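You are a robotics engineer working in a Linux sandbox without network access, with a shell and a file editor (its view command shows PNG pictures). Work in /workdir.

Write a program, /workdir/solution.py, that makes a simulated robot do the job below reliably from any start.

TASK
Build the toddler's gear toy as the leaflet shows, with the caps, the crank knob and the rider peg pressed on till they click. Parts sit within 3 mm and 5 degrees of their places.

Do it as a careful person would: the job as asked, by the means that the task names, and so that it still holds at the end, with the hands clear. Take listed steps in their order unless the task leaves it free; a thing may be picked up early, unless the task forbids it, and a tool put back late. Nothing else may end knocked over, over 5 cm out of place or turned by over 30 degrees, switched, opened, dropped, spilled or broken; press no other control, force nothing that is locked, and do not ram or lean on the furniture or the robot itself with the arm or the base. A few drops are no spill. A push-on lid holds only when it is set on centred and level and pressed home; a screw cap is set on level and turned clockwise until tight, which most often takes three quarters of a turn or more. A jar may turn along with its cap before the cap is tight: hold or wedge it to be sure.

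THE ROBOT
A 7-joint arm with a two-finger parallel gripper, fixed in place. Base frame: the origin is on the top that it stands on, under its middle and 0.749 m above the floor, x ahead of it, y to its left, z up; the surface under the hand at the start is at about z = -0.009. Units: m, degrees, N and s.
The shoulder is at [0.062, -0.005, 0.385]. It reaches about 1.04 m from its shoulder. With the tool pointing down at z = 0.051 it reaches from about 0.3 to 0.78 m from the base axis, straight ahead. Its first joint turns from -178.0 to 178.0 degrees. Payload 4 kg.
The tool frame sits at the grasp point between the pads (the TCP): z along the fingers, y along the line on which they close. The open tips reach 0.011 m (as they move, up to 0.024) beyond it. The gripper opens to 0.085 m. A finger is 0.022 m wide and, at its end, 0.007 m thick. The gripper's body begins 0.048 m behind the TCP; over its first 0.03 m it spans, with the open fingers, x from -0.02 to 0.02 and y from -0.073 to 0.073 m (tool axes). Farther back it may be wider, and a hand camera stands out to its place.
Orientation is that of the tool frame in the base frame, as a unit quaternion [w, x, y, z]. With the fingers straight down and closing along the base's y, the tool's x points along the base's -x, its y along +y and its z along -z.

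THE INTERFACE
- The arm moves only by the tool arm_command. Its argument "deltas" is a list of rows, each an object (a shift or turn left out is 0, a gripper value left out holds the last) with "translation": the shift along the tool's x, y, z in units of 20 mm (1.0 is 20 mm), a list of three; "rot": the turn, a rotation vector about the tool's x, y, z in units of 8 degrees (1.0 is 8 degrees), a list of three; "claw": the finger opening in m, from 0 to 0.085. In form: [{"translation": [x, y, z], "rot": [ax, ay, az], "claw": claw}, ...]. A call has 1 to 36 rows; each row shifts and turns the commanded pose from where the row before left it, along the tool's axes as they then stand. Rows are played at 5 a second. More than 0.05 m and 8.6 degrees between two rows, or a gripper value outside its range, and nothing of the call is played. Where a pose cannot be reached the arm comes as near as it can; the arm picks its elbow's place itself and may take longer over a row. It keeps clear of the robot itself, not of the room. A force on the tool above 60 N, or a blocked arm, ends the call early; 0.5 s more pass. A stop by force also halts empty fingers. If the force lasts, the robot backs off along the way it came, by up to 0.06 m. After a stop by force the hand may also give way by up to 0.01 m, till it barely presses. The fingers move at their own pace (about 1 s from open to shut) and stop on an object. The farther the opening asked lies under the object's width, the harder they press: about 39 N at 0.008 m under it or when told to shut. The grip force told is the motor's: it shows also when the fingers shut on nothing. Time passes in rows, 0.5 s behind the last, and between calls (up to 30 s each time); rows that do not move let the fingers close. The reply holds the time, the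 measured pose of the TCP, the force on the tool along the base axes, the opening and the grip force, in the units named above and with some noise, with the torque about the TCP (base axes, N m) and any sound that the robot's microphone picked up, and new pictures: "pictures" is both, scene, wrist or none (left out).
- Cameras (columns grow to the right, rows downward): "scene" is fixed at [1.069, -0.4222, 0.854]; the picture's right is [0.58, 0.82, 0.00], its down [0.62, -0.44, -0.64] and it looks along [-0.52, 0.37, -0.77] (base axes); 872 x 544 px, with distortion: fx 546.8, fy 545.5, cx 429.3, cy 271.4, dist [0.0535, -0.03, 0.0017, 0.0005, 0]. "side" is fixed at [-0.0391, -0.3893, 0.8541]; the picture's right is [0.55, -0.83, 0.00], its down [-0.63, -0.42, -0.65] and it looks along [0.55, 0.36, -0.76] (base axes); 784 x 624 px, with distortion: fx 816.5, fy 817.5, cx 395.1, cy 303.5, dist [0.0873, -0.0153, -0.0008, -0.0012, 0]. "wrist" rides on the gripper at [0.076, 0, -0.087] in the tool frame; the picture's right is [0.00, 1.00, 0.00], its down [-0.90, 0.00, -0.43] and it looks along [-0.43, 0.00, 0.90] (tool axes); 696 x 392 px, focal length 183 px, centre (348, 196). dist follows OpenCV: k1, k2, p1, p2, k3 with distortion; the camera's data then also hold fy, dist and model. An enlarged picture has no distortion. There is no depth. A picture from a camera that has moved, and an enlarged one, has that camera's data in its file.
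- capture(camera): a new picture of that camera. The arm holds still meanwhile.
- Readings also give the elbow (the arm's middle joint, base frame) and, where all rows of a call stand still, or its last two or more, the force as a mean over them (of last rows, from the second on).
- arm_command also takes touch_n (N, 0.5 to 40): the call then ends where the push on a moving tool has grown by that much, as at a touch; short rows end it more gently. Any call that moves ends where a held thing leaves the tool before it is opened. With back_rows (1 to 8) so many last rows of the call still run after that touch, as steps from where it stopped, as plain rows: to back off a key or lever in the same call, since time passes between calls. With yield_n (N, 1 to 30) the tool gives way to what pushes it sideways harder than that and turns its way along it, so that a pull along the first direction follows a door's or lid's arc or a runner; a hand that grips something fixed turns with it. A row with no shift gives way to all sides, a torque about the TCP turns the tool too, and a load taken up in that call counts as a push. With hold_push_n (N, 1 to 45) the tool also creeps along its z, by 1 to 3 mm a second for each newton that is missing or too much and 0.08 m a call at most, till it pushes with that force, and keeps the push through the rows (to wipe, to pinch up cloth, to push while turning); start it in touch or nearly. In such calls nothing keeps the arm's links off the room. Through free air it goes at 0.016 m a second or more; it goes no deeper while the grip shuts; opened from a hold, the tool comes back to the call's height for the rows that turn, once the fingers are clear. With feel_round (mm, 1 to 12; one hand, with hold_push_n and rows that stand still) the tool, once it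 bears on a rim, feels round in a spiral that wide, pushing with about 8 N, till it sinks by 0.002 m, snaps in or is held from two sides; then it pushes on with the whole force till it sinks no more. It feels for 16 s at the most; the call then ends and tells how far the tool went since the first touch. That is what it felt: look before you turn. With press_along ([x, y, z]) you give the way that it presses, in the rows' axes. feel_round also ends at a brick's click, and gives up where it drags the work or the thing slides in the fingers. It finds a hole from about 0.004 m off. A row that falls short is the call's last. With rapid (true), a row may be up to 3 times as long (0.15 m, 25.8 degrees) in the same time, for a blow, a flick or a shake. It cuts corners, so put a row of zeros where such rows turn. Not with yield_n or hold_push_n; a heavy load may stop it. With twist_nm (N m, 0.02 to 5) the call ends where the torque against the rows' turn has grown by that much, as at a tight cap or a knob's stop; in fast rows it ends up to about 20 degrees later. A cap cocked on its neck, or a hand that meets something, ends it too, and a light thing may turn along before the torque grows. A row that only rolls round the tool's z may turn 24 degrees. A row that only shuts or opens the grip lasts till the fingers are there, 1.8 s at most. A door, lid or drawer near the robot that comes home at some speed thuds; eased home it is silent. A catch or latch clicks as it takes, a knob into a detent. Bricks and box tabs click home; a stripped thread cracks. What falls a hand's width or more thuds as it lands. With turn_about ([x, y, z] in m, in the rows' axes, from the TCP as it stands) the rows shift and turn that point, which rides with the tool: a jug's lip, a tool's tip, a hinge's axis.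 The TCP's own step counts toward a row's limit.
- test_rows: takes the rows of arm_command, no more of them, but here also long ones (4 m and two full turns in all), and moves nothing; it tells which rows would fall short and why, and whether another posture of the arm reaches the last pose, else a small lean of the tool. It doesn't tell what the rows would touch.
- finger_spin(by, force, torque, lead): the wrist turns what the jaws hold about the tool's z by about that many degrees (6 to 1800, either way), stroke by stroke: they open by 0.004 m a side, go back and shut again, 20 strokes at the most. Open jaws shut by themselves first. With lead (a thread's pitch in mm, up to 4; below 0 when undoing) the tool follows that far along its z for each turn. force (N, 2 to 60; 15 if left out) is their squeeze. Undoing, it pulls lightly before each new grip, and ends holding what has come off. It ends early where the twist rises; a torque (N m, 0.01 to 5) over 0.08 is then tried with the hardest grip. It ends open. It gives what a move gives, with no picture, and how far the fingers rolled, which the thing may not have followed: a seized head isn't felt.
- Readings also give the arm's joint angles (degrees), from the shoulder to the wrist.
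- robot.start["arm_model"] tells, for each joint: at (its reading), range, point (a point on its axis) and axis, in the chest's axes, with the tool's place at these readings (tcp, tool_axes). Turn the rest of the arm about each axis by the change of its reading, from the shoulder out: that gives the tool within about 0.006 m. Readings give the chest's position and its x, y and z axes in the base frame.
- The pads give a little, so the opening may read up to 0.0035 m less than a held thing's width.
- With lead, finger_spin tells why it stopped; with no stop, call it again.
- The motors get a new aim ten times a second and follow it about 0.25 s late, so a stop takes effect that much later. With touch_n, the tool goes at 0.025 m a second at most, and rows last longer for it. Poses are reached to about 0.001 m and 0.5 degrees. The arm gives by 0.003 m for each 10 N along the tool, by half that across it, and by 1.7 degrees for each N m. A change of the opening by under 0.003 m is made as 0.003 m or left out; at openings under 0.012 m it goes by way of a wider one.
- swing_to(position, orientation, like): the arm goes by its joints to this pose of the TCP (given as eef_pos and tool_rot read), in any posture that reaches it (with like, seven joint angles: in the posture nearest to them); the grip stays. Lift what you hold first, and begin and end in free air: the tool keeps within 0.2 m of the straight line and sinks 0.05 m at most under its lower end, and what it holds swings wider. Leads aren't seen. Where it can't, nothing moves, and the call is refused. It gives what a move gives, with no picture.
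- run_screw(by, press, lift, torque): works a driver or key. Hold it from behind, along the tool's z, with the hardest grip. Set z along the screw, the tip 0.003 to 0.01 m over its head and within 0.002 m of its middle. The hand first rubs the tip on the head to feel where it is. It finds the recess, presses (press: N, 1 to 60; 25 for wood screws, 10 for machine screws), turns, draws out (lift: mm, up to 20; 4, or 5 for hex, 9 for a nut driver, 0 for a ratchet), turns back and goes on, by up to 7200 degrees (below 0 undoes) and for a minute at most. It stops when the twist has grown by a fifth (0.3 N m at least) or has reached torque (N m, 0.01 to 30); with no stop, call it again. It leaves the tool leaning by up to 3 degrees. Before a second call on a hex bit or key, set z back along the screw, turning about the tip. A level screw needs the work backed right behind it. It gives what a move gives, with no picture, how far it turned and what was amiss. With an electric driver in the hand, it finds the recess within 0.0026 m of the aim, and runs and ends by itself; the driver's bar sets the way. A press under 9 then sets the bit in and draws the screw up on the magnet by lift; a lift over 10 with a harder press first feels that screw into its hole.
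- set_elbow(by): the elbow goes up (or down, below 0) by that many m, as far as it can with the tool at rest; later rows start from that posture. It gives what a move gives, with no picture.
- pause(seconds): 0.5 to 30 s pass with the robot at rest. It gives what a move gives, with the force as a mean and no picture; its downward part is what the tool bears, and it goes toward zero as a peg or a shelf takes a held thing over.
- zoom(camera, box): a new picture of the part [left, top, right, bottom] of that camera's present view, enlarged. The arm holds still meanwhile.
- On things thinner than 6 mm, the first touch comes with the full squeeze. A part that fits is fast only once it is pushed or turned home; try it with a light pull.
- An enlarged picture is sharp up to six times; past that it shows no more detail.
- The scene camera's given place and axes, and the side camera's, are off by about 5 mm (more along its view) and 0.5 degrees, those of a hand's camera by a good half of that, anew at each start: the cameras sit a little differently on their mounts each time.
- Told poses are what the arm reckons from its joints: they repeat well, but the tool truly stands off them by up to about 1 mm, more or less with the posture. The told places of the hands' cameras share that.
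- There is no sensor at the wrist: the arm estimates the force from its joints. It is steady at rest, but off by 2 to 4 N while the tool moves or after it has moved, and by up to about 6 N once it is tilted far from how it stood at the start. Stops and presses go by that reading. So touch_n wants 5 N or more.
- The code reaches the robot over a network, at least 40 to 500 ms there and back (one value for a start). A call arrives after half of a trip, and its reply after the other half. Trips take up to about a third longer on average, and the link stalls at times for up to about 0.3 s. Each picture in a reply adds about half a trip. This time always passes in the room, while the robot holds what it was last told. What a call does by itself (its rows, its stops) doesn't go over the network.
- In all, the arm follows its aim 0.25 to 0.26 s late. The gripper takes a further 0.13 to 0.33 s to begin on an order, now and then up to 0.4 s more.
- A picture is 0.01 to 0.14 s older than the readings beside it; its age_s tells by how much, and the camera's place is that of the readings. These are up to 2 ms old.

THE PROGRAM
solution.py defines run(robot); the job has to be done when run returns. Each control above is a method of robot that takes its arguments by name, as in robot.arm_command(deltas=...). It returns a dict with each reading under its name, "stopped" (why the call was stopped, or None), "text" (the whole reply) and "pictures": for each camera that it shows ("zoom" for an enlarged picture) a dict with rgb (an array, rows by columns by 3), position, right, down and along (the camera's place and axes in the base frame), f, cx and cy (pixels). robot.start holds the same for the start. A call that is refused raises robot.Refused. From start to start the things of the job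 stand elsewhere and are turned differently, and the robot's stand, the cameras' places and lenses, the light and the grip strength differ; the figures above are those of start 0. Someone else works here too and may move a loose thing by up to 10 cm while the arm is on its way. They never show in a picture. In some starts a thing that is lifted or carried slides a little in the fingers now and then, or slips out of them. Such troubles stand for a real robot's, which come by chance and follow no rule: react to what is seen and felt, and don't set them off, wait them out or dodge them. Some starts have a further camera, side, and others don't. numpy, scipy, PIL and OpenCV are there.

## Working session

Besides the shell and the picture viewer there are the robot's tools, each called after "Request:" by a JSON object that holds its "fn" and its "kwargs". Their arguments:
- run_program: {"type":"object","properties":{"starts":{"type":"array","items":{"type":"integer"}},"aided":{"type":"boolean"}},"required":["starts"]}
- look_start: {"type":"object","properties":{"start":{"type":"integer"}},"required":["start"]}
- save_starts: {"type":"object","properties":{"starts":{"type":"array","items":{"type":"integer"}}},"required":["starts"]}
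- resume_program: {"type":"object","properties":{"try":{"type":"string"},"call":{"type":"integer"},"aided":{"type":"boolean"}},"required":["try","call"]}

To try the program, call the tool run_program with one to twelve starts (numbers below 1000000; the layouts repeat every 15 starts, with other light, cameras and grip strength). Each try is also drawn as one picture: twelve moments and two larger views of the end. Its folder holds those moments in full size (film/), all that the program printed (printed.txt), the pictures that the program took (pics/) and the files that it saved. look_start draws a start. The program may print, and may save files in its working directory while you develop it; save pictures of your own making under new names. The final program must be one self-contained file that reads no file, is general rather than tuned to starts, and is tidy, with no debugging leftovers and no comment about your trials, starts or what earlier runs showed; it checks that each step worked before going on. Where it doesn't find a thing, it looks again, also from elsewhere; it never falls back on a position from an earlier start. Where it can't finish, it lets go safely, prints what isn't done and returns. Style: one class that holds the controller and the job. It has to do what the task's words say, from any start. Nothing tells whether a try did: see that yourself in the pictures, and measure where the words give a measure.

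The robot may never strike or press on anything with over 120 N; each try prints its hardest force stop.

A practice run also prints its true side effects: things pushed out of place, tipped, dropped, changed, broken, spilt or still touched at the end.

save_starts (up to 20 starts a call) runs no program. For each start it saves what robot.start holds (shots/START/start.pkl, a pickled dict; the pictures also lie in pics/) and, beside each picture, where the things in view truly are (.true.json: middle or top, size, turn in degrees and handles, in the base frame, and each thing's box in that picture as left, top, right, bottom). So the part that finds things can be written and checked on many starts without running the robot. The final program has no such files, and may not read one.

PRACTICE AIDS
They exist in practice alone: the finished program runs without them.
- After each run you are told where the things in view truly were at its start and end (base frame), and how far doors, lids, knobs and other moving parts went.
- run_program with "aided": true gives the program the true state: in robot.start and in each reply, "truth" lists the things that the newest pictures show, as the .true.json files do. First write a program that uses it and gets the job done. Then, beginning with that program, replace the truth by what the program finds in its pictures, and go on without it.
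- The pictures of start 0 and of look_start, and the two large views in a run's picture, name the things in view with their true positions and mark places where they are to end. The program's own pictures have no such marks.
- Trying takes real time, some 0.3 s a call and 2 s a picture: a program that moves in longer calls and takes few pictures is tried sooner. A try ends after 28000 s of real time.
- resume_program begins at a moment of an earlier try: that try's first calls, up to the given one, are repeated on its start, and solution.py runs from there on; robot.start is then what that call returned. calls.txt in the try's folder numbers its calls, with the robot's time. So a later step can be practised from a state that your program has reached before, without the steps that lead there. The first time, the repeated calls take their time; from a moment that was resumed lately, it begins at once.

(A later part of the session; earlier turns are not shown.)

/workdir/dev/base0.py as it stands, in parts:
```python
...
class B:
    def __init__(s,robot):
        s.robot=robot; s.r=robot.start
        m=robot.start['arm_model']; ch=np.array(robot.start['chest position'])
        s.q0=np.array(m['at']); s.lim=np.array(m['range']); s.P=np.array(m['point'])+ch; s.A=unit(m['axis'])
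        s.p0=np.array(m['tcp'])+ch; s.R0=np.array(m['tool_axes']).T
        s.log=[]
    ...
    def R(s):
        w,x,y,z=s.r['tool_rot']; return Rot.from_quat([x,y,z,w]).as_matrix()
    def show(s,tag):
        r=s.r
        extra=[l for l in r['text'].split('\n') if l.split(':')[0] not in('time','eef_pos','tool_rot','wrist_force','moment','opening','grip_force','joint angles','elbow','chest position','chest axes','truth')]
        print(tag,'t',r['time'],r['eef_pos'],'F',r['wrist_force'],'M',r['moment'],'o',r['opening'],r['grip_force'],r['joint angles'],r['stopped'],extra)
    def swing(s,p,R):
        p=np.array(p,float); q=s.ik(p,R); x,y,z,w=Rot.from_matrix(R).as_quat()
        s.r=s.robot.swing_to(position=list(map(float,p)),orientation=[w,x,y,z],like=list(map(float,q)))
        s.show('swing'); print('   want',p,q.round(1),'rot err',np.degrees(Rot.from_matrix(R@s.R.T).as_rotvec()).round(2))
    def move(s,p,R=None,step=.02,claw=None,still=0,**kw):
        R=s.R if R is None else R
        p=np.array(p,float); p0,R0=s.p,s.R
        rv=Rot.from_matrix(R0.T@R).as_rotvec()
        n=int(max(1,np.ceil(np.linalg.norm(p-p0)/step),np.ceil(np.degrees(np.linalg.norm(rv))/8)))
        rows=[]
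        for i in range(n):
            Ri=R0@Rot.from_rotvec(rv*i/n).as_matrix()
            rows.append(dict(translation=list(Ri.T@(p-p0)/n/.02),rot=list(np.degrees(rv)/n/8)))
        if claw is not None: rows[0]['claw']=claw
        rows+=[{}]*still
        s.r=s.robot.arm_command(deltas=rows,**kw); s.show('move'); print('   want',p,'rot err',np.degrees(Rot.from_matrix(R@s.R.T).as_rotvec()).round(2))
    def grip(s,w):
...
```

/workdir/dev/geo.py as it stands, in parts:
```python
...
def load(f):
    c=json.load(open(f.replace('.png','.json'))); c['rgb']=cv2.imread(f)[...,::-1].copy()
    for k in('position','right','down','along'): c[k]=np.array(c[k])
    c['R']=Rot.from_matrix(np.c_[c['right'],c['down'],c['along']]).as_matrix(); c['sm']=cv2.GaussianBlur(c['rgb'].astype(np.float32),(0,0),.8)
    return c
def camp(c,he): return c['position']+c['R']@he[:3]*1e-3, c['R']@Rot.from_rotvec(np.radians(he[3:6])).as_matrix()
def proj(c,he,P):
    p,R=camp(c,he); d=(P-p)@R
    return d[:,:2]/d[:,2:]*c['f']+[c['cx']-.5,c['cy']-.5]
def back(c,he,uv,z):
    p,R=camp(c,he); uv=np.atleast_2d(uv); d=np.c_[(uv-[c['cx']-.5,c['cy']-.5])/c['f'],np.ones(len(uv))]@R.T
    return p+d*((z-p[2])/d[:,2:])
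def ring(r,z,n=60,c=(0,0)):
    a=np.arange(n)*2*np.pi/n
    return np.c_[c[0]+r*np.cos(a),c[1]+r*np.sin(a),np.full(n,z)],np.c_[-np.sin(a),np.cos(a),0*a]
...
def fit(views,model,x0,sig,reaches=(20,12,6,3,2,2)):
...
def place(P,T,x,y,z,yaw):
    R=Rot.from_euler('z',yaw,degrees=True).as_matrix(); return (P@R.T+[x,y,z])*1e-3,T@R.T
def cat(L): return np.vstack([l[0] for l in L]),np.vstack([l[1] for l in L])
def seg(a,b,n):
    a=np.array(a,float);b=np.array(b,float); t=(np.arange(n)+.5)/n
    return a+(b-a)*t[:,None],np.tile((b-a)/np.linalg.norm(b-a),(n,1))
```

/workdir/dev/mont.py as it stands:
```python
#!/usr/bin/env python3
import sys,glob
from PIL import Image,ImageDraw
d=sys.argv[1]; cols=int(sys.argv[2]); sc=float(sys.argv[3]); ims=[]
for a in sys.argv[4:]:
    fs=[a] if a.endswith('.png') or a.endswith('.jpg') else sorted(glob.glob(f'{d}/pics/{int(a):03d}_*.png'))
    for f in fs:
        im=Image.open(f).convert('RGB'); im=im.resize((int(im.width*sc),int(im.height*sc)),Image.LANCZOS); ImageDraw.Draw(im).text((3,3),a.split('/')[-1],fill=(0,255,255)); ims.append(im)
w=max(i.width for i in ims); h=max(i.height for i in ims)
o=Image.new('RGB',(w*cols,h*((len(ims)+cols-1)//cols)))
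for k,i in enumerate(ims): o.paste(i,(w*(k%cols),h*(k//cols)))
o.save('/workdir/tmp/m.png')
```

View /workdir/tmp/m1.png

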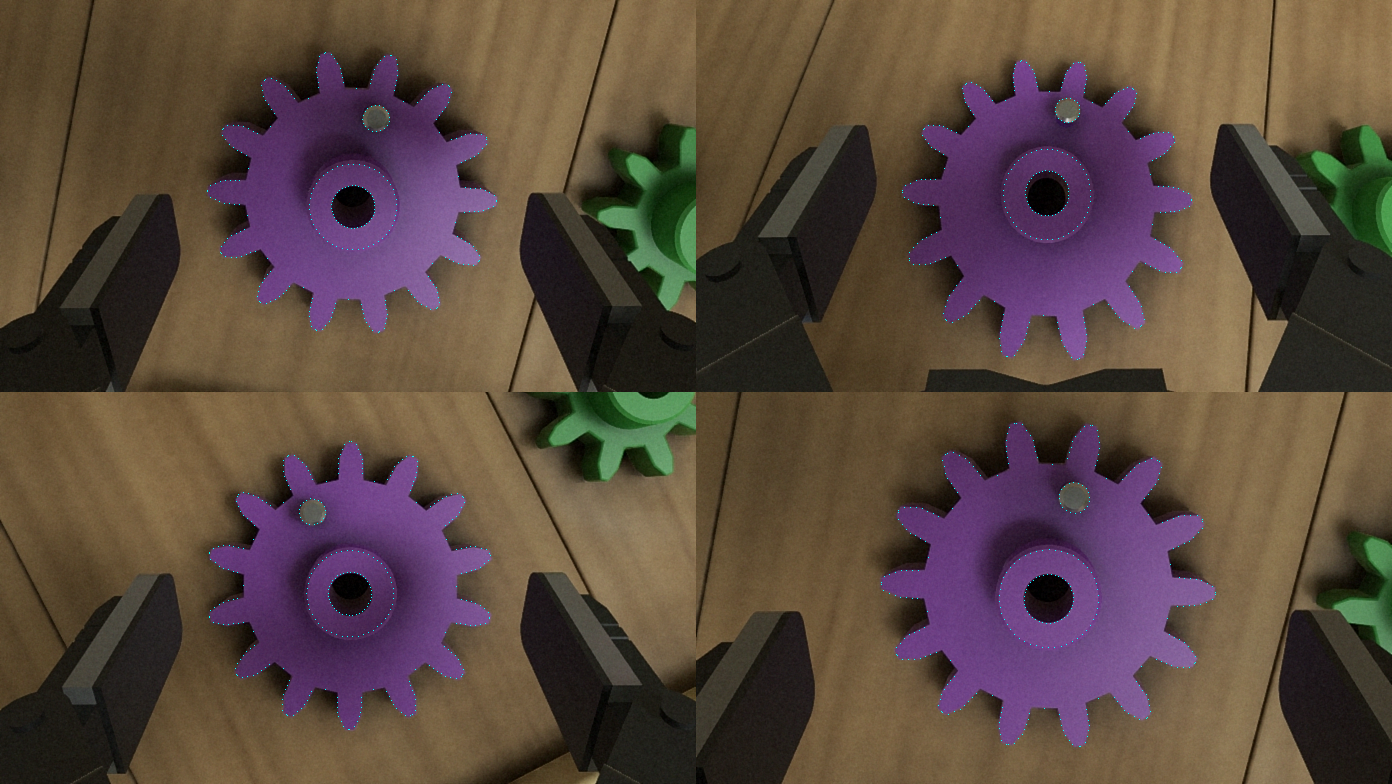

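View /workdir/tmp/m2.png

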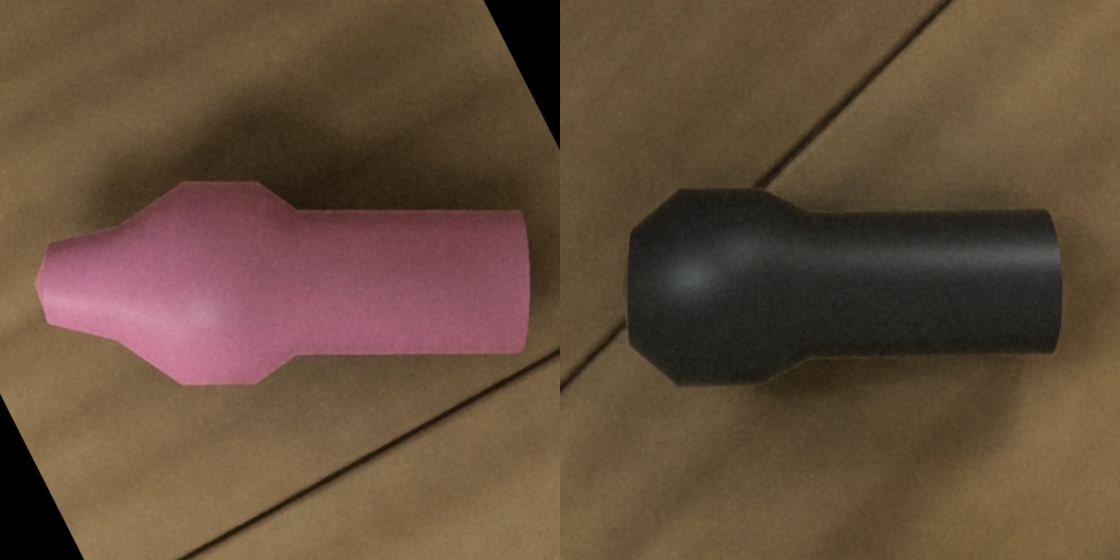

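View /workdir/tmp/m.png

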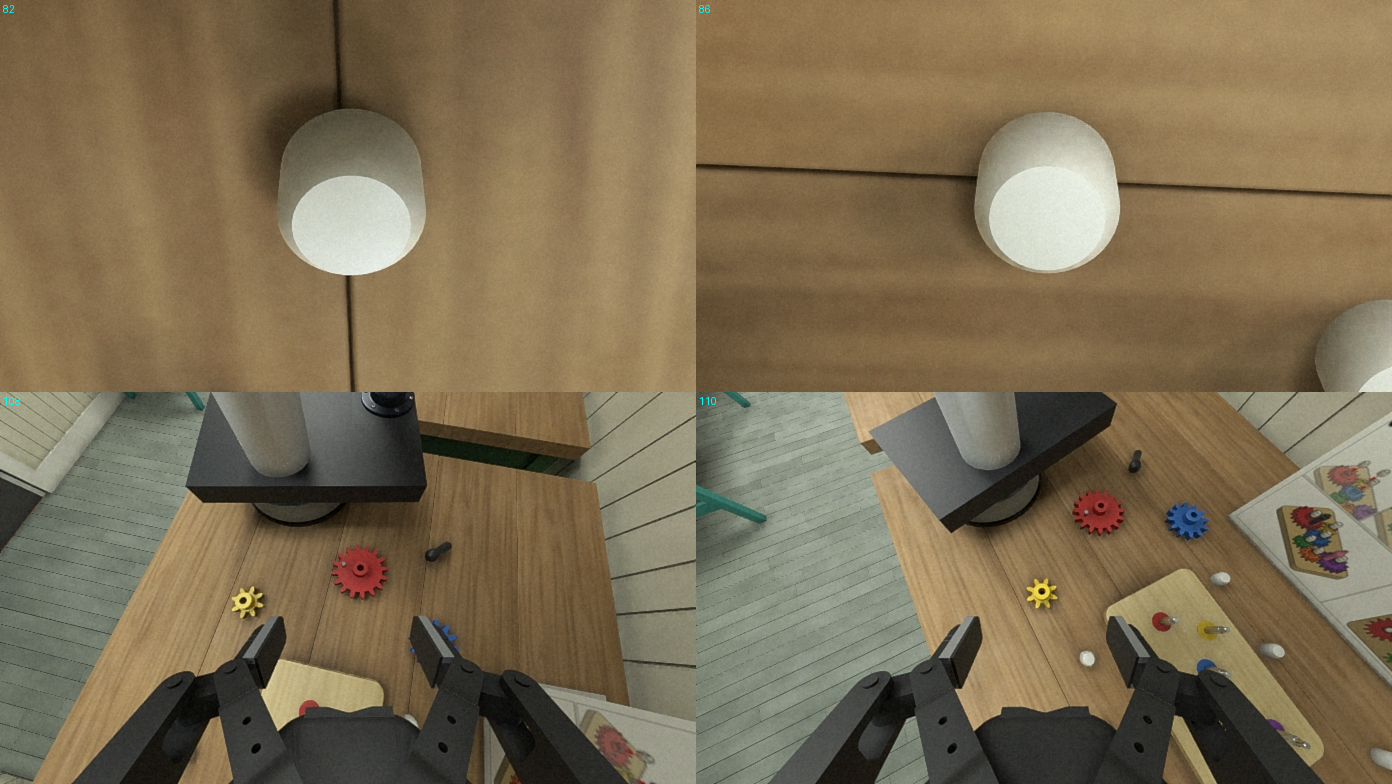

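```bash
cd /workdir/dev; cat > g3.py <<'E'
from geo import *
he=np.load('board.npy')[:6]
L=lambda r,k,n='zoom':load(f'../runs/00{r}_start0/pics/{k:03d}_{n}.png')
def tri(obs):
    A=np.zeros((3,3));b=np.zeros(3)
    for c,h,uv in obs:
        p,R=camp(c,h); d=R@np.r_[(np.array(uv)-[c['cx']-.5,c['cy']-.5])/c['f'],1]; d/=np.linalg.norm(d); M=np.eye(3)-np.outer(d,d); A+=M;b+=M@p
    return np.linalg.solve(A,b)
a,b=L(5,108,'wrist'),L(5,110,'wrist')
for u,v in [((186,93),(244,131)),((203,110),(255,141)),((426,95),(420,12)),((421,110),(416,30))]: print(tri([(a,he,u),(b,he,v)]))
print('back left',back(b,he,(176,38),.1),'pole',back(a,he,(388,8),.105), 'foot',back(a,he,[(297,134),(250,112),(346,112)],0))
z=np.zeros(6); s=L(4,3); print('pole',back(s,z,[(297,105),(245,108),(348,108)],.105),'corner',back(s,z,[(86,323),(33,185)],.1))
# hand, seen from the side: back-project onto the tool's xz plane
import pickle
log=pickle.load(open('../runs/004_start0/log.pkl','rb')); _,p,q,_=log[0]; R=Rot.from_quat(np.roll(q,-1)).as_matrix(); p=np.array(p)
print('view dir in tool',(p-s['position'])@R, (p-L(4,4)['position'])@R)
def onplane(c,uv,ax,val):
    o=(c['position']-p)@R; d=(c['R']@np.r_[(np.array(uv)-[c['cx']-.5,c['cy']-.5])/c['f'],1])@R
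    return o+d*(val-o[ax])/d[ax]
im=np.hstack([cv2.resize(s['rgb'][0:520,290:630],None,fx=2,fy=2,interpolation=cv2.INTER_CUBIC),cv2.resize(L(4,4)['rgb'][0:520,220:560],None,fx=2,fy=2,interpolation=cv2.INTER_CUBIC)])[...,::-1].copy()
def box(lo,hi,M=np.eye(3),o=0):
    C=np.array([[x,y,zz] for x in(lo[0],hi[0]) for y in(lo[1],hi[1]) for zz in(lo[2],hi[2])])*1e-3@M.T+o
    for c,off in((s,(290,0)),(L(4,4),(220-340,0))):
        uv=((proj(c,z,C@R.T+p)-off)*2).astype(int)
        for i in range(8):
            for j in(1,2,4):
                if i<i^j: cv2.line(im,uv[i],uv[i^j],(255,255,0),1)
for sg in(1,-1): box((-11,sg*42.5,-27),(11,sg*49.5,11))
box((-62,-18,-115),(-38,18,-75)); box((30,-46,-165),(82,46,-140))
box((-15,-15,-25),(15,15,3),Rot.from_euler('y',-25.5,degrees=True).as_matrix(),np.array([.076,0,-.087]))
cv2.imwrite('../tmp/m.png',im)
def lathe(prof,eye):
    # eye in the part frame (mm)
    E=[]; rho=np.hypot(*eye[:2]); a0=np.arctan2(eye[1],eye[0])
    for (r0,z0),(r1,z1) in zip(prof[:-1],prof[1:]):
        k=(r1-r0)/(z1-z0); cs=(r0+k*(eye[2]-z0))/rho
        if abs(cs)<1:
            for sg in(1,-1):
                a=a0+sg*np.arccos(cs); E.append(seg([r0*np.cos(a),r0*np.sin(a),z0],[r1*np.cos(a),r1*np.sin(a),z1],10))
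    return E,a0
V=[L(5,82),L(5,86),L(5,90),L(4,48)]
def model(x,i):
    eye=V[i]['position']*1e3-x[:3]; E,a0=lathe([(x[3],0),(x[4],14)],eye)
    P,T=ring(x[3],0); k=np.cos(np.arange(60)*np.pi/30-np.round(a0,1))>.3
    return (he,)+place(*cat(E+[ring(x[5],x[6]),(P[k],T[k])]),*x[:3],0)
print(fit(V,model,[546,-183.5,-9,11.5,11.5,9,17.5],[3,3,1,1,1,1,1],reaches=(10,8,6,4,3,2,2)))
E
python3 g3.py
```

```text
[ 0.119 -0.132  0.097]
[ 0.121 -0.13   0.068]
[0.121 0.215 0.098]
[0.122 0.219 0.07 ]
back left [[-0.089 -0.124  0.1  ]] pole [[-0.045  0.169  0.105]] foot [[ 0.12   0.002  0.   ]
 [ 0.068 -0.097  0.   ]
 [ 0.07   0.099  0.   ]]
pole [[-0.059  0.166  0.105]
 [-0.083  0.125  0.105]
 [-0.028  0.202  0.105]] corner [[ 0.112 -0.13   0.1  ]
 [-0.089 -0.084  0.1  ]]
view dir in tool [-0.02  -0.679  0.605] [0.588 0.248 0.603]
med res [0.42, 0.5, 0.48, 0.91]
[ 546.214 -183.535   -9.438   11.534   11.549    9.065   16.701]
```

View /workdir/tmp/m.png

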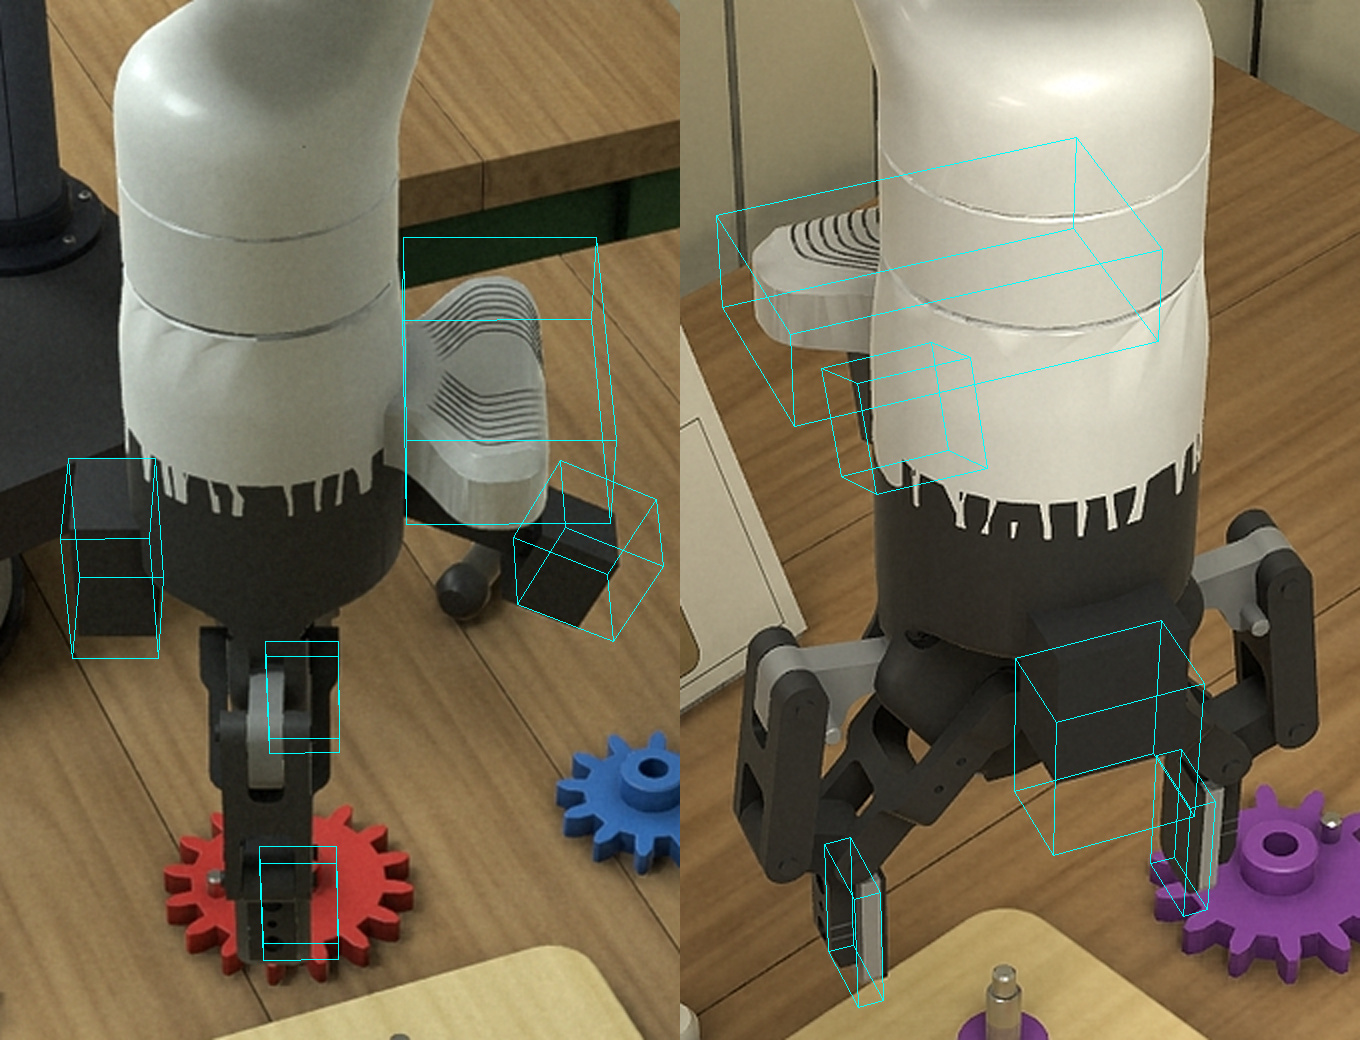

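```bash
cd /workdir/dev; cat > c1.py <<'E'
import json,glob,numpy as np,cv2
np.set_printoptions(precision=2,suppress=True,linewidth=200)
GN={106:'red',58:'yellow',82:'blue',62:'green',70:'orange',94:'purple'}
def name(t): return GN[round(t['size'][0]*1e3)] if t['name']=='toy gear' else {'peg cap':'cap','crank knob':'knob','rider peg':'rider','gear board':'board','leaflet':'leaflet'}[t['name']]
if __name__=='__main__':
    D={}; 
    for s in range(35):
        for cam in('scene','side','wrist'):
            im=cv2.imread(f'../shots/{s}/pics/000_{cam}.png')[...,::-1].astype(float)
            th=json.load(open(f'../shots/{s}/pics/000_{cam}.true.json'))['things']; cols=[];ring=[]
            for t in th:
                l,u,r,b=t['box']; n=name(t); w,h=r-l,b-u
                if min(w,h)<7 or l<6 or u<6: continue
                k=.3; px=im[int(u+k*h):int(b-k*h)+1,int(l+k*w):int(r-k*w)+1].reshape(-1,3); c=np.median(px,0)
                o=im[u-5:b+6,l-5:r+6]; e=np.vstack([o[0],o[-1],o[:,0],o[:,-1]]); e=np.median(e,0)
                if n not in('leaflet',): ring.append(e)
                cols.append((n,c,e))
            if len(ring)<4: continue
            tab=np.median(np.array(ring)/np.sum(ring,1)[:,None],0); g=np.array([.46,.335,.205])/tab
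            D.setdefault('tab',[]).append(np.r_[tab,np.median(np.sum(ring,1))/3,0,0])
            for n,c,e in cols:
                for nn,cc in((n,c),('table',e)):
                    if nn=='table' and n=='leaflet': continue
                    hsv=cv2.cvtColor((cc*g).astype(np.float32)[None,None],cv2.COLOR_RGB2HSV)[0,0]
                    D.setdefault(nn,[]).append(np.r_[(hsv[0]+100)%360-100,hsv[1],hsv[2]/(e*g).max(),cc*g/(cc*g).sum()])
    for n,v in D.items():
        q=np.percentile(v,[1,5,50,95,99],axis=0).T; print(n.ljust(8),len(v),*q[:4 if n=='tab' else 3],q[3:,2])
E
python3 c1.py; ./mont.py ../runs/005_start0 3 .5 41 46 51 $(for s in 1 2 8 12 13 17 22 27 33; do echo ../shots/$s/pics/000_wrist.png; done)
```

```text
Traceback (most recent call last):
  File "/workdir/dev/c1.py", line 12, in <module>
    l,u,r,b=t['box']; n=name(t); w,h=r-l,b-u
            ~^^^^^^^
KeyError: 'box'
```

View /workdir/tmp/m.png

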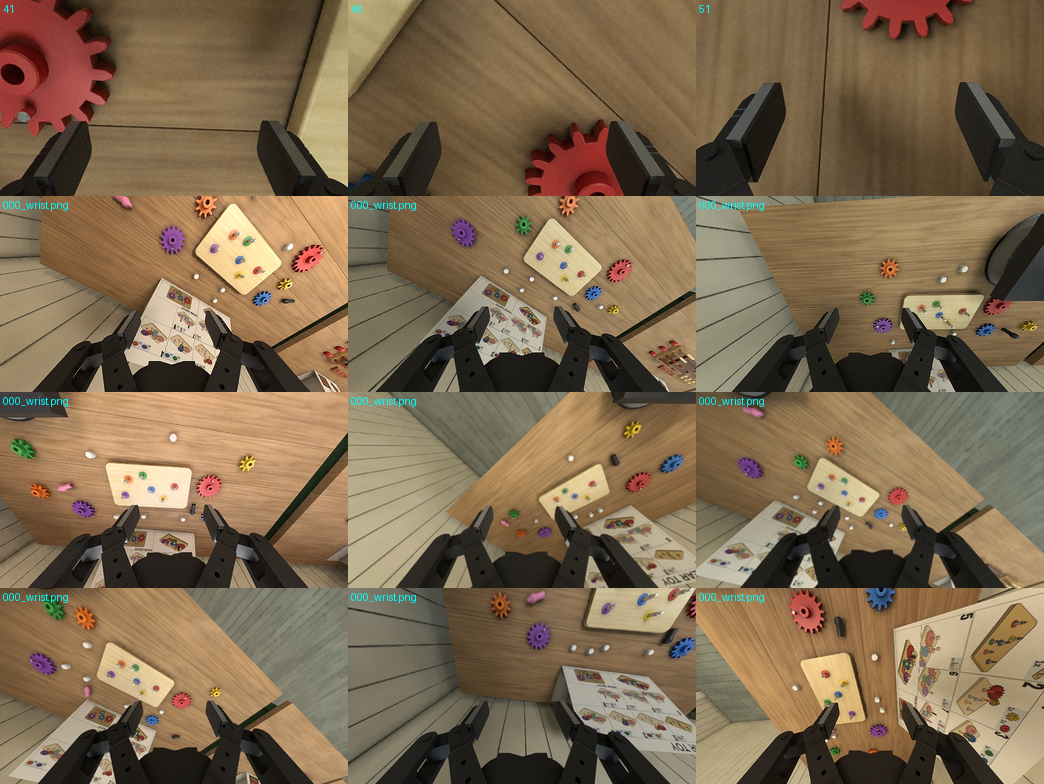

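```bash
cd /workdir/dev; sed -i "s/            for t in th:/            for t in [t for t in th if 'box' in t]:/" c1.py; python3 c1.py
```

```text
tab      105 [0.4  0.41 0.43 0.45 0.46] [0.33 0.33 0.34 0.34 0.35] [0.21 0.21 0.23 0.25 0.26] [ 85.78  94.4  113.67 138.5  143.26] [113.67   0.     0.  ]
board    92 [35.84 36.33 37.39 39.44 43.47] [0.32 0.39 0.45 0.47 0.47] [1.11 1.3  1.41 1.58 1.67] [0.42 0.35 0.23]
table    1428 [28.68 29.5  30.6  31.7  32.27] [0.5  0.53 0.55 0.58 0.59] [1. 1. 1. 1. 1.] [0.46 0.34 0.21]
red      89 [ 2.97  3.6   4.7   7.15 10.12] [0.6  0.64 0.72 0.77 0.78] [0.97 1.1  1.16 1.25 1.91] [0.62 0.21 0.17]
yellow   88 [37.08 38.96 41.76 43.75 45.61] [0.65 0.75 0.83 0.91 0.94] [0.75 0.82 1.12 1.4  1.57] [0.52 0.39 0.09]
blue     96 [183.94 210.1  212.3  213.82 214.35] [0.22 0.43 0.54 0.62 0.63] [0.65 0.76 0.88 0.94 0.95] [0.21 0.33 0.46]
green    96 [101.31 106.99 110.5  112.59 113.35] [0.5  0.55 0.63 0.68 0.69] [0.6  0.61 0.72 0.85 0.92] [0.25 0.54 0.2 ]
orange   94 [19.46 20.58 22.16 23.45 27.25] [0.65 0.74 0.85 0.89 0.9 ] [1.04 1.1  1.26 1.37 1.62] [0.62 0.29 0.09]
purple   99 [-60.82 -59.56 -54.71 -42.19 -33.18] [0.34 0.39 0.49 0.52 0.52] [0.69 0.73 0.79 0.87 1.22] [0.4  0.21 0.39]
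cap      587 [30.79 32.69 36.73 39.74 42.18] [0.15 0.18 0.25 0.31 0.34] [0.91 1.08 1.46 1.64 1.71] [0.38 0.34 0.28]
knob     94 [27.15 28.18 33.62 38.79 40.16] [0.18 0.19 0.27 0.45 0.59] [0.2  0.25 0.39 0.48 0.5 ] [0.38 0.34 0.28]
rider    93 [-8.49 -8.2  -5.72 -0.62  4.79] [0.35 0.39 0.43 0.45 0.46] [1.06 1.22 1.44 1.61 1.66] [0.46 0.26 0.28]
leaflet  51 [32.33 33.41 35.66 37.93 38.24] [0.26 0.28 0.32 0.41 0.48] [0.63 1.1  1.3  1.95 2.66] [0.39 0.34 0.27]
```

```bash
cd /workdir/dev; cat > g4.py <<'E'
from geo import *
import re,pickle
# leaflet phases
c=load('../runs/002_start0/pics/006_zoom.png')
ang=np.radians([52,-40,-62,18,72]); N=np.array([16,8,12,9,10,14]); d=3*(N[1:]+N[:-1])+1
pg=np.vstack([[0,0],np.cumsum(np.c_[d*np.cos(ang),d*np.sin(ang)],0)])+[-96.72,-12.97]; print(pg)
uv=np.array([[372.5,408.5],[384.5,320.5],[447,337],[502,381],[541.5,331],[528.5,244]])
H,_=cv2.findHomography(pg*[4,-4]+[640,380],uv); im=cv2.warpPerspective(c['rgb'][...,::-1],H,(1280,760),flags=cv2.WARP_INVERSE_MAP|cv2.INTER_CUBIC); im=cv2.convertScaleAbs(im,alpha=1.8)
ps=[0.]
for i,a in enumerate(np.degrees(ang)):
    f=(a-ps[-1])*N[i]/360; ps.append((a+180-(.5-f)*360/N[i+1])%(360/N[i+1]))
print(ps, ps[-1]+np.arange(8,12)*360/14)
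for p,n,y in zip(pg,N,ps):
    for k in range(n):
        a=np.radians(y+k*360/n); cv2.circle(im,tuple(((p+(3*n+3)*np.array([np.cos(a),np.sin(a)]))*[4,-4]+[640,380]).astype(int)),3,(255,255,0),-1)
cv2.imwrite('../tmp/m.png',cv2.resize(im,None,fx=.7,fy=.7,interpolation=cv2.INTER_AREA))
# idealised arm
E=[]
for l in open('../runs/004_start0/printed.txt'):
    m=re.match(r'swing t \S+ (\[.*?\]).* o \S+ \S+ (\[.*?\])',l)
    if m:
        p,q=map(lambda s:np.array(eval(s)),m.groups()); r=lambda a,v:Rot.from_euler(a,v,degrees=True)
        A=r('z',q[0])*r('y',q[1]); B=A*r('z',-q[2])*r('y',q[3]); C=B*r('z',-q[4])*r('y',q[5])
        E.append(np.array([.06,0,.385])+A.apply([0,0,.4208])+B.apply([0,0,.3143])+C.apply([0,0,.3095])-p)
print(np.abs(E).max(0)*1e3,np.mean(E,0)*1e3)
for s in (0,1,8,27):
    m=pickle.load(open(f'../shots/{s}/start.pkl','rb'))['arm_model']; P=np.array(m['point']+[m['tcp']]); print(P[0],np.linalg.norm(np.diff(P[[1,3,5,7]],axis=0),axis=1)*1e3,m['range'][1])
E
python3 g4.py
```

```text
[[-96.72  -12.97 ]
 [-51.777  44.555]
 [ -5.048   5.345]
 [ 24.998 -51.164]
 [ 80.159 -33.241]
 [102.718  36.186]]
[0.0, np.float64(43.5), np.float64(9.333333333333329), np.float64(2.8888888888888857), np.float64(13.599999999999994), np.float64(23.71428571428568)] [229.429 255.143 280.857 306.571]
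[1.779 2.281 0.974] [ 0.127 -1.156  0.22 ]
[ 0.06   0.    -0.128] [420.869 314.39  309.5  ] [-126.0, 126.0]
[ 0.06   0.    -0.128] [420.812 314.379 309.502] [-126.0, 126.0]
[ 0.06   0.    -0.128] [420.819 314.34  309.5  ] [-126.0, 126.0]
[ 0.06   0.    -0.128] [420.874 314.405 309.501] [-126.0, 126.0]
```

View /workdir/tmp/m.png

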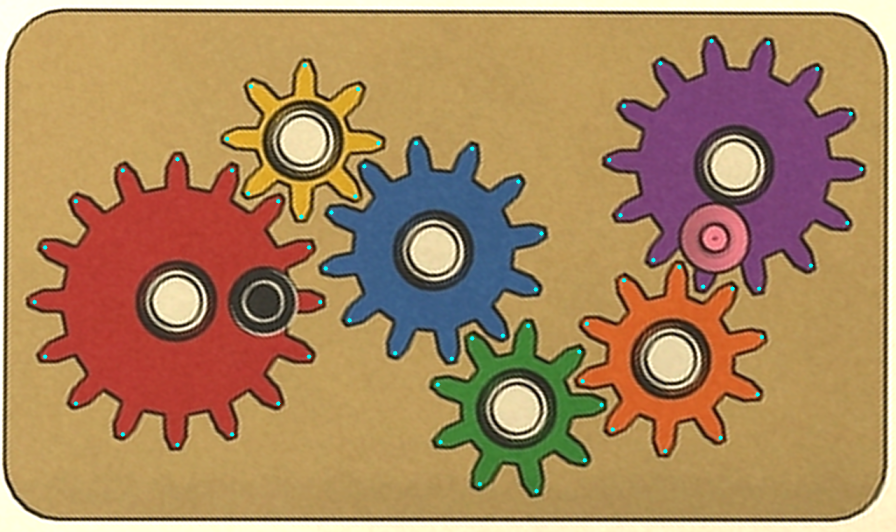

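```bash
cd /workdir/dev; cat > p1_head.py <<'E'
"""Builds the gear toy in the leaflet's order: six gears, six caps, the crank knob and the rider.

Lengths are in millimetres and angles in degrees, except in the robot's own calls. A pose is a
4 x 4 matrix. A part's frame lies in the middle of its foot with z along its axis; the board's
frame lies in its middle, level with the coloured washers that the gears rest on.
"""
from types import SimpleNamespace as Record

import cv2
import numpy as np
from numpy.linalg import inv, norm
from scipy.spatial.transform import Rotation


class GearToyJob:
    """Finds the parts, plans and drives the arm, and checks each step.

    A step that goes wrong raises RuntimeError; the job then clears the hand and looks again.
    """

    X, Y, Z = range(3)

    # The toy. Gears are listed along the train, each with its teeth and its peg on the board.
    TEETH = {"red": 16, "yellow": 8, "blue": 12, "green": 9, "orange": 10, "purple": 14}
    PEGS = {"red": (-96.72, -12.97), "yellow": (-51.78, 44.56), "blue": (-5.05, 5.35),
            "green": (25.0, -51.16), "orange": (80.16, -33.24), "purple": (102.72, 36.19)}
    PIN_RADIUS = {"red": 31.0, "purple": 27.0}
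    PIN_BEARING = {"red": 0.0, "purple": 255.1}
    STEPS = ([(colour, colour) for colour in TEETH] + [("cap", colour) for colour in TEETH]
             + [("knob", "red"), ("rider", "purple")])
    BOARD_HALF = (157.5, 91.0)
    BOARD_HEIGHT = 21.5
    PEG_HEIGHT = 35.0
    GEAR_FACE = 12.0
    HUB_TOP = 25.0
    PIN_TOP = 22.0
    # Round things as (radius, height) outlines, and the (radius, low, high) bands they are held by.
    PROFILES = {
        "cap": [(0, 0), (4, 0), (11.5, 0), (11.5, 14), (9, 16.8), (0, 17.5)],
        "knob": [(0, 0), (9, 0), (9, 30), (12, 36), (12, 46), (7, 52), (0, 53)],
        "rider": [(0, 0), (9, 0), (9, 28), (12.5, 33), (12.5, 42), (7, 50), (5, 58), (0, 59)],
        "hub": [(0, 12), (14, 12), (14, 24), (13, 25), (0, 25)],
        "peg": [(0, 0), (6, 0), (6, 24), (4, 26), (4, 34), (3, 35), (0, 35)]}
    BANDS = {"cap": (11.5, 0, 14), "knob": (12, 36, 46), "rider": (12.5, 33, 42), "hub": (14, 12, 24)}
    LEAFLET = np.array([(x, y, z) for x in (-210, 210) for y, z in ((-96, 0), (44, 265), (96, 0))], float)

    # Colours as (hue, half its range, least saturation), once the table has its usual tint.
    COLOURS = {"red": (358, 13, 0.38), "yellow": (48, 11, 0.46), "blue": (213, 25, 0.3),
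               "green": (125, 40, 0.28), "orange": (23, 11, 0.6), "purple": (282, 24, 0.22),
               "rider": (330, 18, 0.15)}
    TABLE_TINT = np.array([0.413, 0.337, 0.25])

    # The robot: its plinth and pole as (middle, half sizes, round), and the hand camera's lens.
    PLINTH = [((0, 44, 84), (121, 175, 16), False), ((0, 0, 30), (112, 112, 40), True),
              ((0, 0, 0), (121, 121, 10), True), ((-52, 168, 700), (36, 36, 600), True)]
    FULL_OPENING = 85.0
    PAD_HALF = 11.0

    def __init__(self, robot):
        self.robot = robot
        model = robot.start["arm_model"]
        points = 1000 * (np.array(model["point"] + [model["tcp"]]) + robot.start["chest position"])
        self.shoulder = np.array([*points[0, :2], points[1, 2]])
        self.links = norm(np.diff(points[1::2], axis=0), axis=1)
        self.limits = np.array(model["range"])
        self.tool = self.joints = self.opening = self.force = None
        self.take_readings(robot.start)

        self.lenses = robot.start["pictures"]
        self.fixed_cameras = [name for name in self.lenses if name != "wrist"]
        self.camera_in_hand = inv(self.tool) @ self.camera_pose(self.lenses["wrist"])
        self.mounts = {name: np.eye(4) for name in self.lenses}
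        self.gains = {}
        self.random = np.random.default_rng(0)

        self.table = -5.0
        self.board = self.leaflet = self.held = None
        self.loose = []
        self.fitted = {}
        self.table_points = []

    # ---------------------------------------------------------------- geometry

    @staticmethod
    def shift(x=0.0, y=0.0, z=0.0):
        """Translations; arrays give a stack of them."""
        offset = np.stack(np.broadcast_arrays(x, y, z), -1)
        pose = np.tile(np.eye(4), offset.shape[:-1] + (1, 1))
        pose[..., :3, 3] = offset
        return pose

    @staticmethod
    def turn(axis, degrees):
        """Rotations about a coordinate axis; an array gives a stack of them."""
        angle = np.radians(degrees)
        i, j = (axis + 1) % 3, (axis + 2) % 3
        pose = np.tile(np.eye(4), np.shape(angle) + (1, 1))
        pose[..., i, i] = pose[..., j, j] = np.cos(angle)
        pose[..., j, i], pose[..., i, j] = np.sin(angle), -np.sin(angle)
        return pose

    @classmethod
    def nudge(cls, change):
        """Poses from rows of three shifts and a rotation vector."""
        pose = cls.shift(*change[..., :3].T)
        pose[..., :3, :3] = Rotation.from_rotvec(change[..., 3:], degrees=True).as_matrix()
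        return pose

    @classmethod
    def downward(cls, yaw, tilt):
        """The tool pointing down, its camera side facing yaw and raised by tilt."""
        return cls.turn(cls.Z, yaw) @ cls.turn(cls.Y, -tilt) @ cls.turn(cls.X, 180)

    @staticmethod
    def moved(pose, points):
        return np.asarray(points, float) @ np.swapaxes(pose[..., :3, :3], -1, -2) + pose[..., None, :3, 3]

    @staticmethod
    def yaw_of(pose):
        return np.degrees(np.arctan2(pose[1, 0], pose[0, 0]))

    @staticmethod
    def lean_of(pose):
        """The angle between a pose's z axis and the vertical."""
        return np.degrees(np.arccos(np.clip(pose[..., 2, 2], -1, 1)))

    @staticmethod
    def wrapped(angle, period=360.0):
        return (angle + period / 2) % period - period / 2

    @staticmethod
    def grid(*axes):
        """All combinations of the axes' values, one row for each axis."""
        return np.array([values.ravel() for values in np.meshgrid(*axes, indexing="ij")], float)

    @staticmethod
    def circle(radius, height, count=48, middle=(0, 0)):
        """Edge samples round a level circle; each row is a point and the edge's direction there."""
        angle = np.arange(count) * 2 * np.pi / count
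        cos, sin, zero = np.cos(angle), np.sin(angle), np.zeros(count)
        return np.c_[middle[0] + radius * cos, middle[1] + radius * sin, zero + height, -sin, cos, zero]

    @staticmethod
    def line(start, end, count):
        """Edge samples along a straight line."""
        span = np.subtract(end, start)
        along = (np.arange(count)[:, None] + 0.5) / count
        return np.c_[start + along * span, np.tile(span / norm(span), (count, 1))]

    # ---------------------------------------------------------------- the parts' shapes

    def band(self, name):
        return self.BANDS["hub" if name in self.TEETH else name]

    def extent(self, name):
        """A part's largest radius and its height."""
        if name in self.TEETH:
            return 3 * self.TEETH[name] + 5, self.HUB_TOP
        return tuple(np.max(self.PROFILES[name], axis=0))

    def reach_of(self, name):
        """The radius of a ball round a part's middle that holds it."""
        radius, height = self.extent(name)
        return np.hypot(radius, height / 2)

    def middle(self, name, pose):
        height = self.extent(name)[1] if name != "board" else 0.0
        return pose[:3, 3] + pose[:3, 2] * height / 2

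    def gear_outline(self, name):
        """The corners of a gear's face, tooth by tooth."""
        teeth = self.TEETH[name]
        pitch = 3 * teeth
        flank = [(np.sqrt((pitch - 7.2) ** 2 - 16), 4.0), (pitch, 3.75), (pitch + 4.85, 1.5)]
        tooth = [(x, -y, self.GEAR_FACE) for x, y in flank] + [(x, y, self.GEAR_FACE) for x, y in flank[::-1]]
        return self.moved(self.turn(self.Z, np.arange(teeth) * 360 / teeth), tooth).reshape(-1, 3)

    def lying(self, name, yaw):
        """A round part on its side with its foot toward yaw and its middle over the origin."""
        radius, low, _ = self.band(name)
        foot = max(r for r, z in self.PROFILES[name] if z == 0)
        slope = np.degrees(np.arctan2(radius - foot, low))
        return self.turn(self.Z, yaw) @ self.shift(self.extent(name)[1] / 2, 0, foot) @ self.turn(self.Y, slope - 90)

    def rests(self, name):
        """The ways in which a part can rest on a level top, each as a stack of poses."""
        if name in self.TEETH:
            return [self.turn(self.Z, np.arange(8) * 45 / self.TEETH[name])]
        ways = [np.eye(4)[None], self.lying(name, np.arange(0, 360, 10))]
        if name == "cap":
            ways.append((self.shift(z=17) @ self.turn(self.X, 180))[None])
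        return ways

    def in_sight(self, edges, eye, profile, middle=(0, 0)):
        """Those edge samples that a round thing doesn't hide from the eye."""
        rays = eye - edges[:, :3]
        rays /= norm(rays, axis=1, keepdims=True)
        points = edges[:, None, :3] + rays[:, None] * np.arange(1.5, 50, 2.5)[:, None]
        radii, heights = np.array(self.PROFILES[profile], float).T
        solid = np.interp(points[..., 2], heights, radii, 0, 0) - 0.15
        return edges[(norm(points[..., :2] - middle, axis=2) >= solid).all(1)]

    def round_edges(self, name, eye):
        """The outline of a round part as seen from the eye, and the cap's sharp rims."""
        profile = np.array(self.PROFILES[name], float)
        distance, bearing = np.hypot(*eye[:2]), np.arctan2(eye[1], eye[0])
        outward = self.circle(1, 0)[:, :2] @ eye[:2]
        edges, facing = [], []
        for (r0, z0), (r1, z1) in zip(profile, profile[1:]):
            facing.append((z1 - z0) * (outward - r0) - (r1 - r0) * (eye[2] - z0) > 0)
            grazing = (r0 + (r1 - r0) * (eye[2] - z0) / max(z1 - z0, 1e-6)) / max(distance, 1e-6)
            if abs(grazing) < 1:
                for angle in bearing + np.arccos(grazing) * np.array([1, -1]):
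                    way = np.array([np.cos(angle), np.sin(angle)])
                    edges.append(self.line([*r0 * way, z0], [*r1 * way, z1], int((z1 - z0) / 1.5) + 1))
        for (radius, height), below, above in zip(profile[1:], facing, facing[1:]):
            sharp = name == "cap" and height != self.BANDS["cap"][2]
            edges.append(self.circle(radius, height)[below | above if sharp else below ^ above])
        return self.in_sight(np.vstack(edges), eye, name)

    def gear_edges(self, name, eye):
        corners = self.gear_outline(name)
        edges = [self.line(a, b, 2) for a, b in zip(corners, np.roll(corners, -1, 0))]
        edges = self.in_sight(np.vstack(edges + [self.circle(13, self.HUB_TOP, 24)]), eye, "hub")
        return edges if ("cap", name) in self.fitted else np.vstack([edges, self.circle(6.5, self.HUB_TOP, 24)])

    def board_edges(self, eye):
        """The bare washers' rims and the teeth of the gears that are on."""
        edges = []
        for colour, peg in self.PEGS.items():
            gear = self.fitted.get((colour, colour))
            if gear is None:
                edges.append(self.in_sight(self.circle(15.95, 0, 48, peg), eye, "peg", peg))
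            else:
                own = self.gear_edges(colour, self.moved(inv(gear), [eye])[0])[::2]
                edges.append(np.c_[self.moved(gear, own[:, :3]), own[:, 3:] @ gear[:3, :3].T])
        return np.vstack(edges)

    def edges(self, name, pose, view):
        """A thing's edge samples, in its own frame, that show in a view."""
        eye = (inv(pose) @ view.pose)[:3, 3]
        if name == "board":
            edges = self.board_edges(eye)
        else:
            edges = self.gear_edges(name, eye) if name in self.TEETH else self.round_edges(name, eye)
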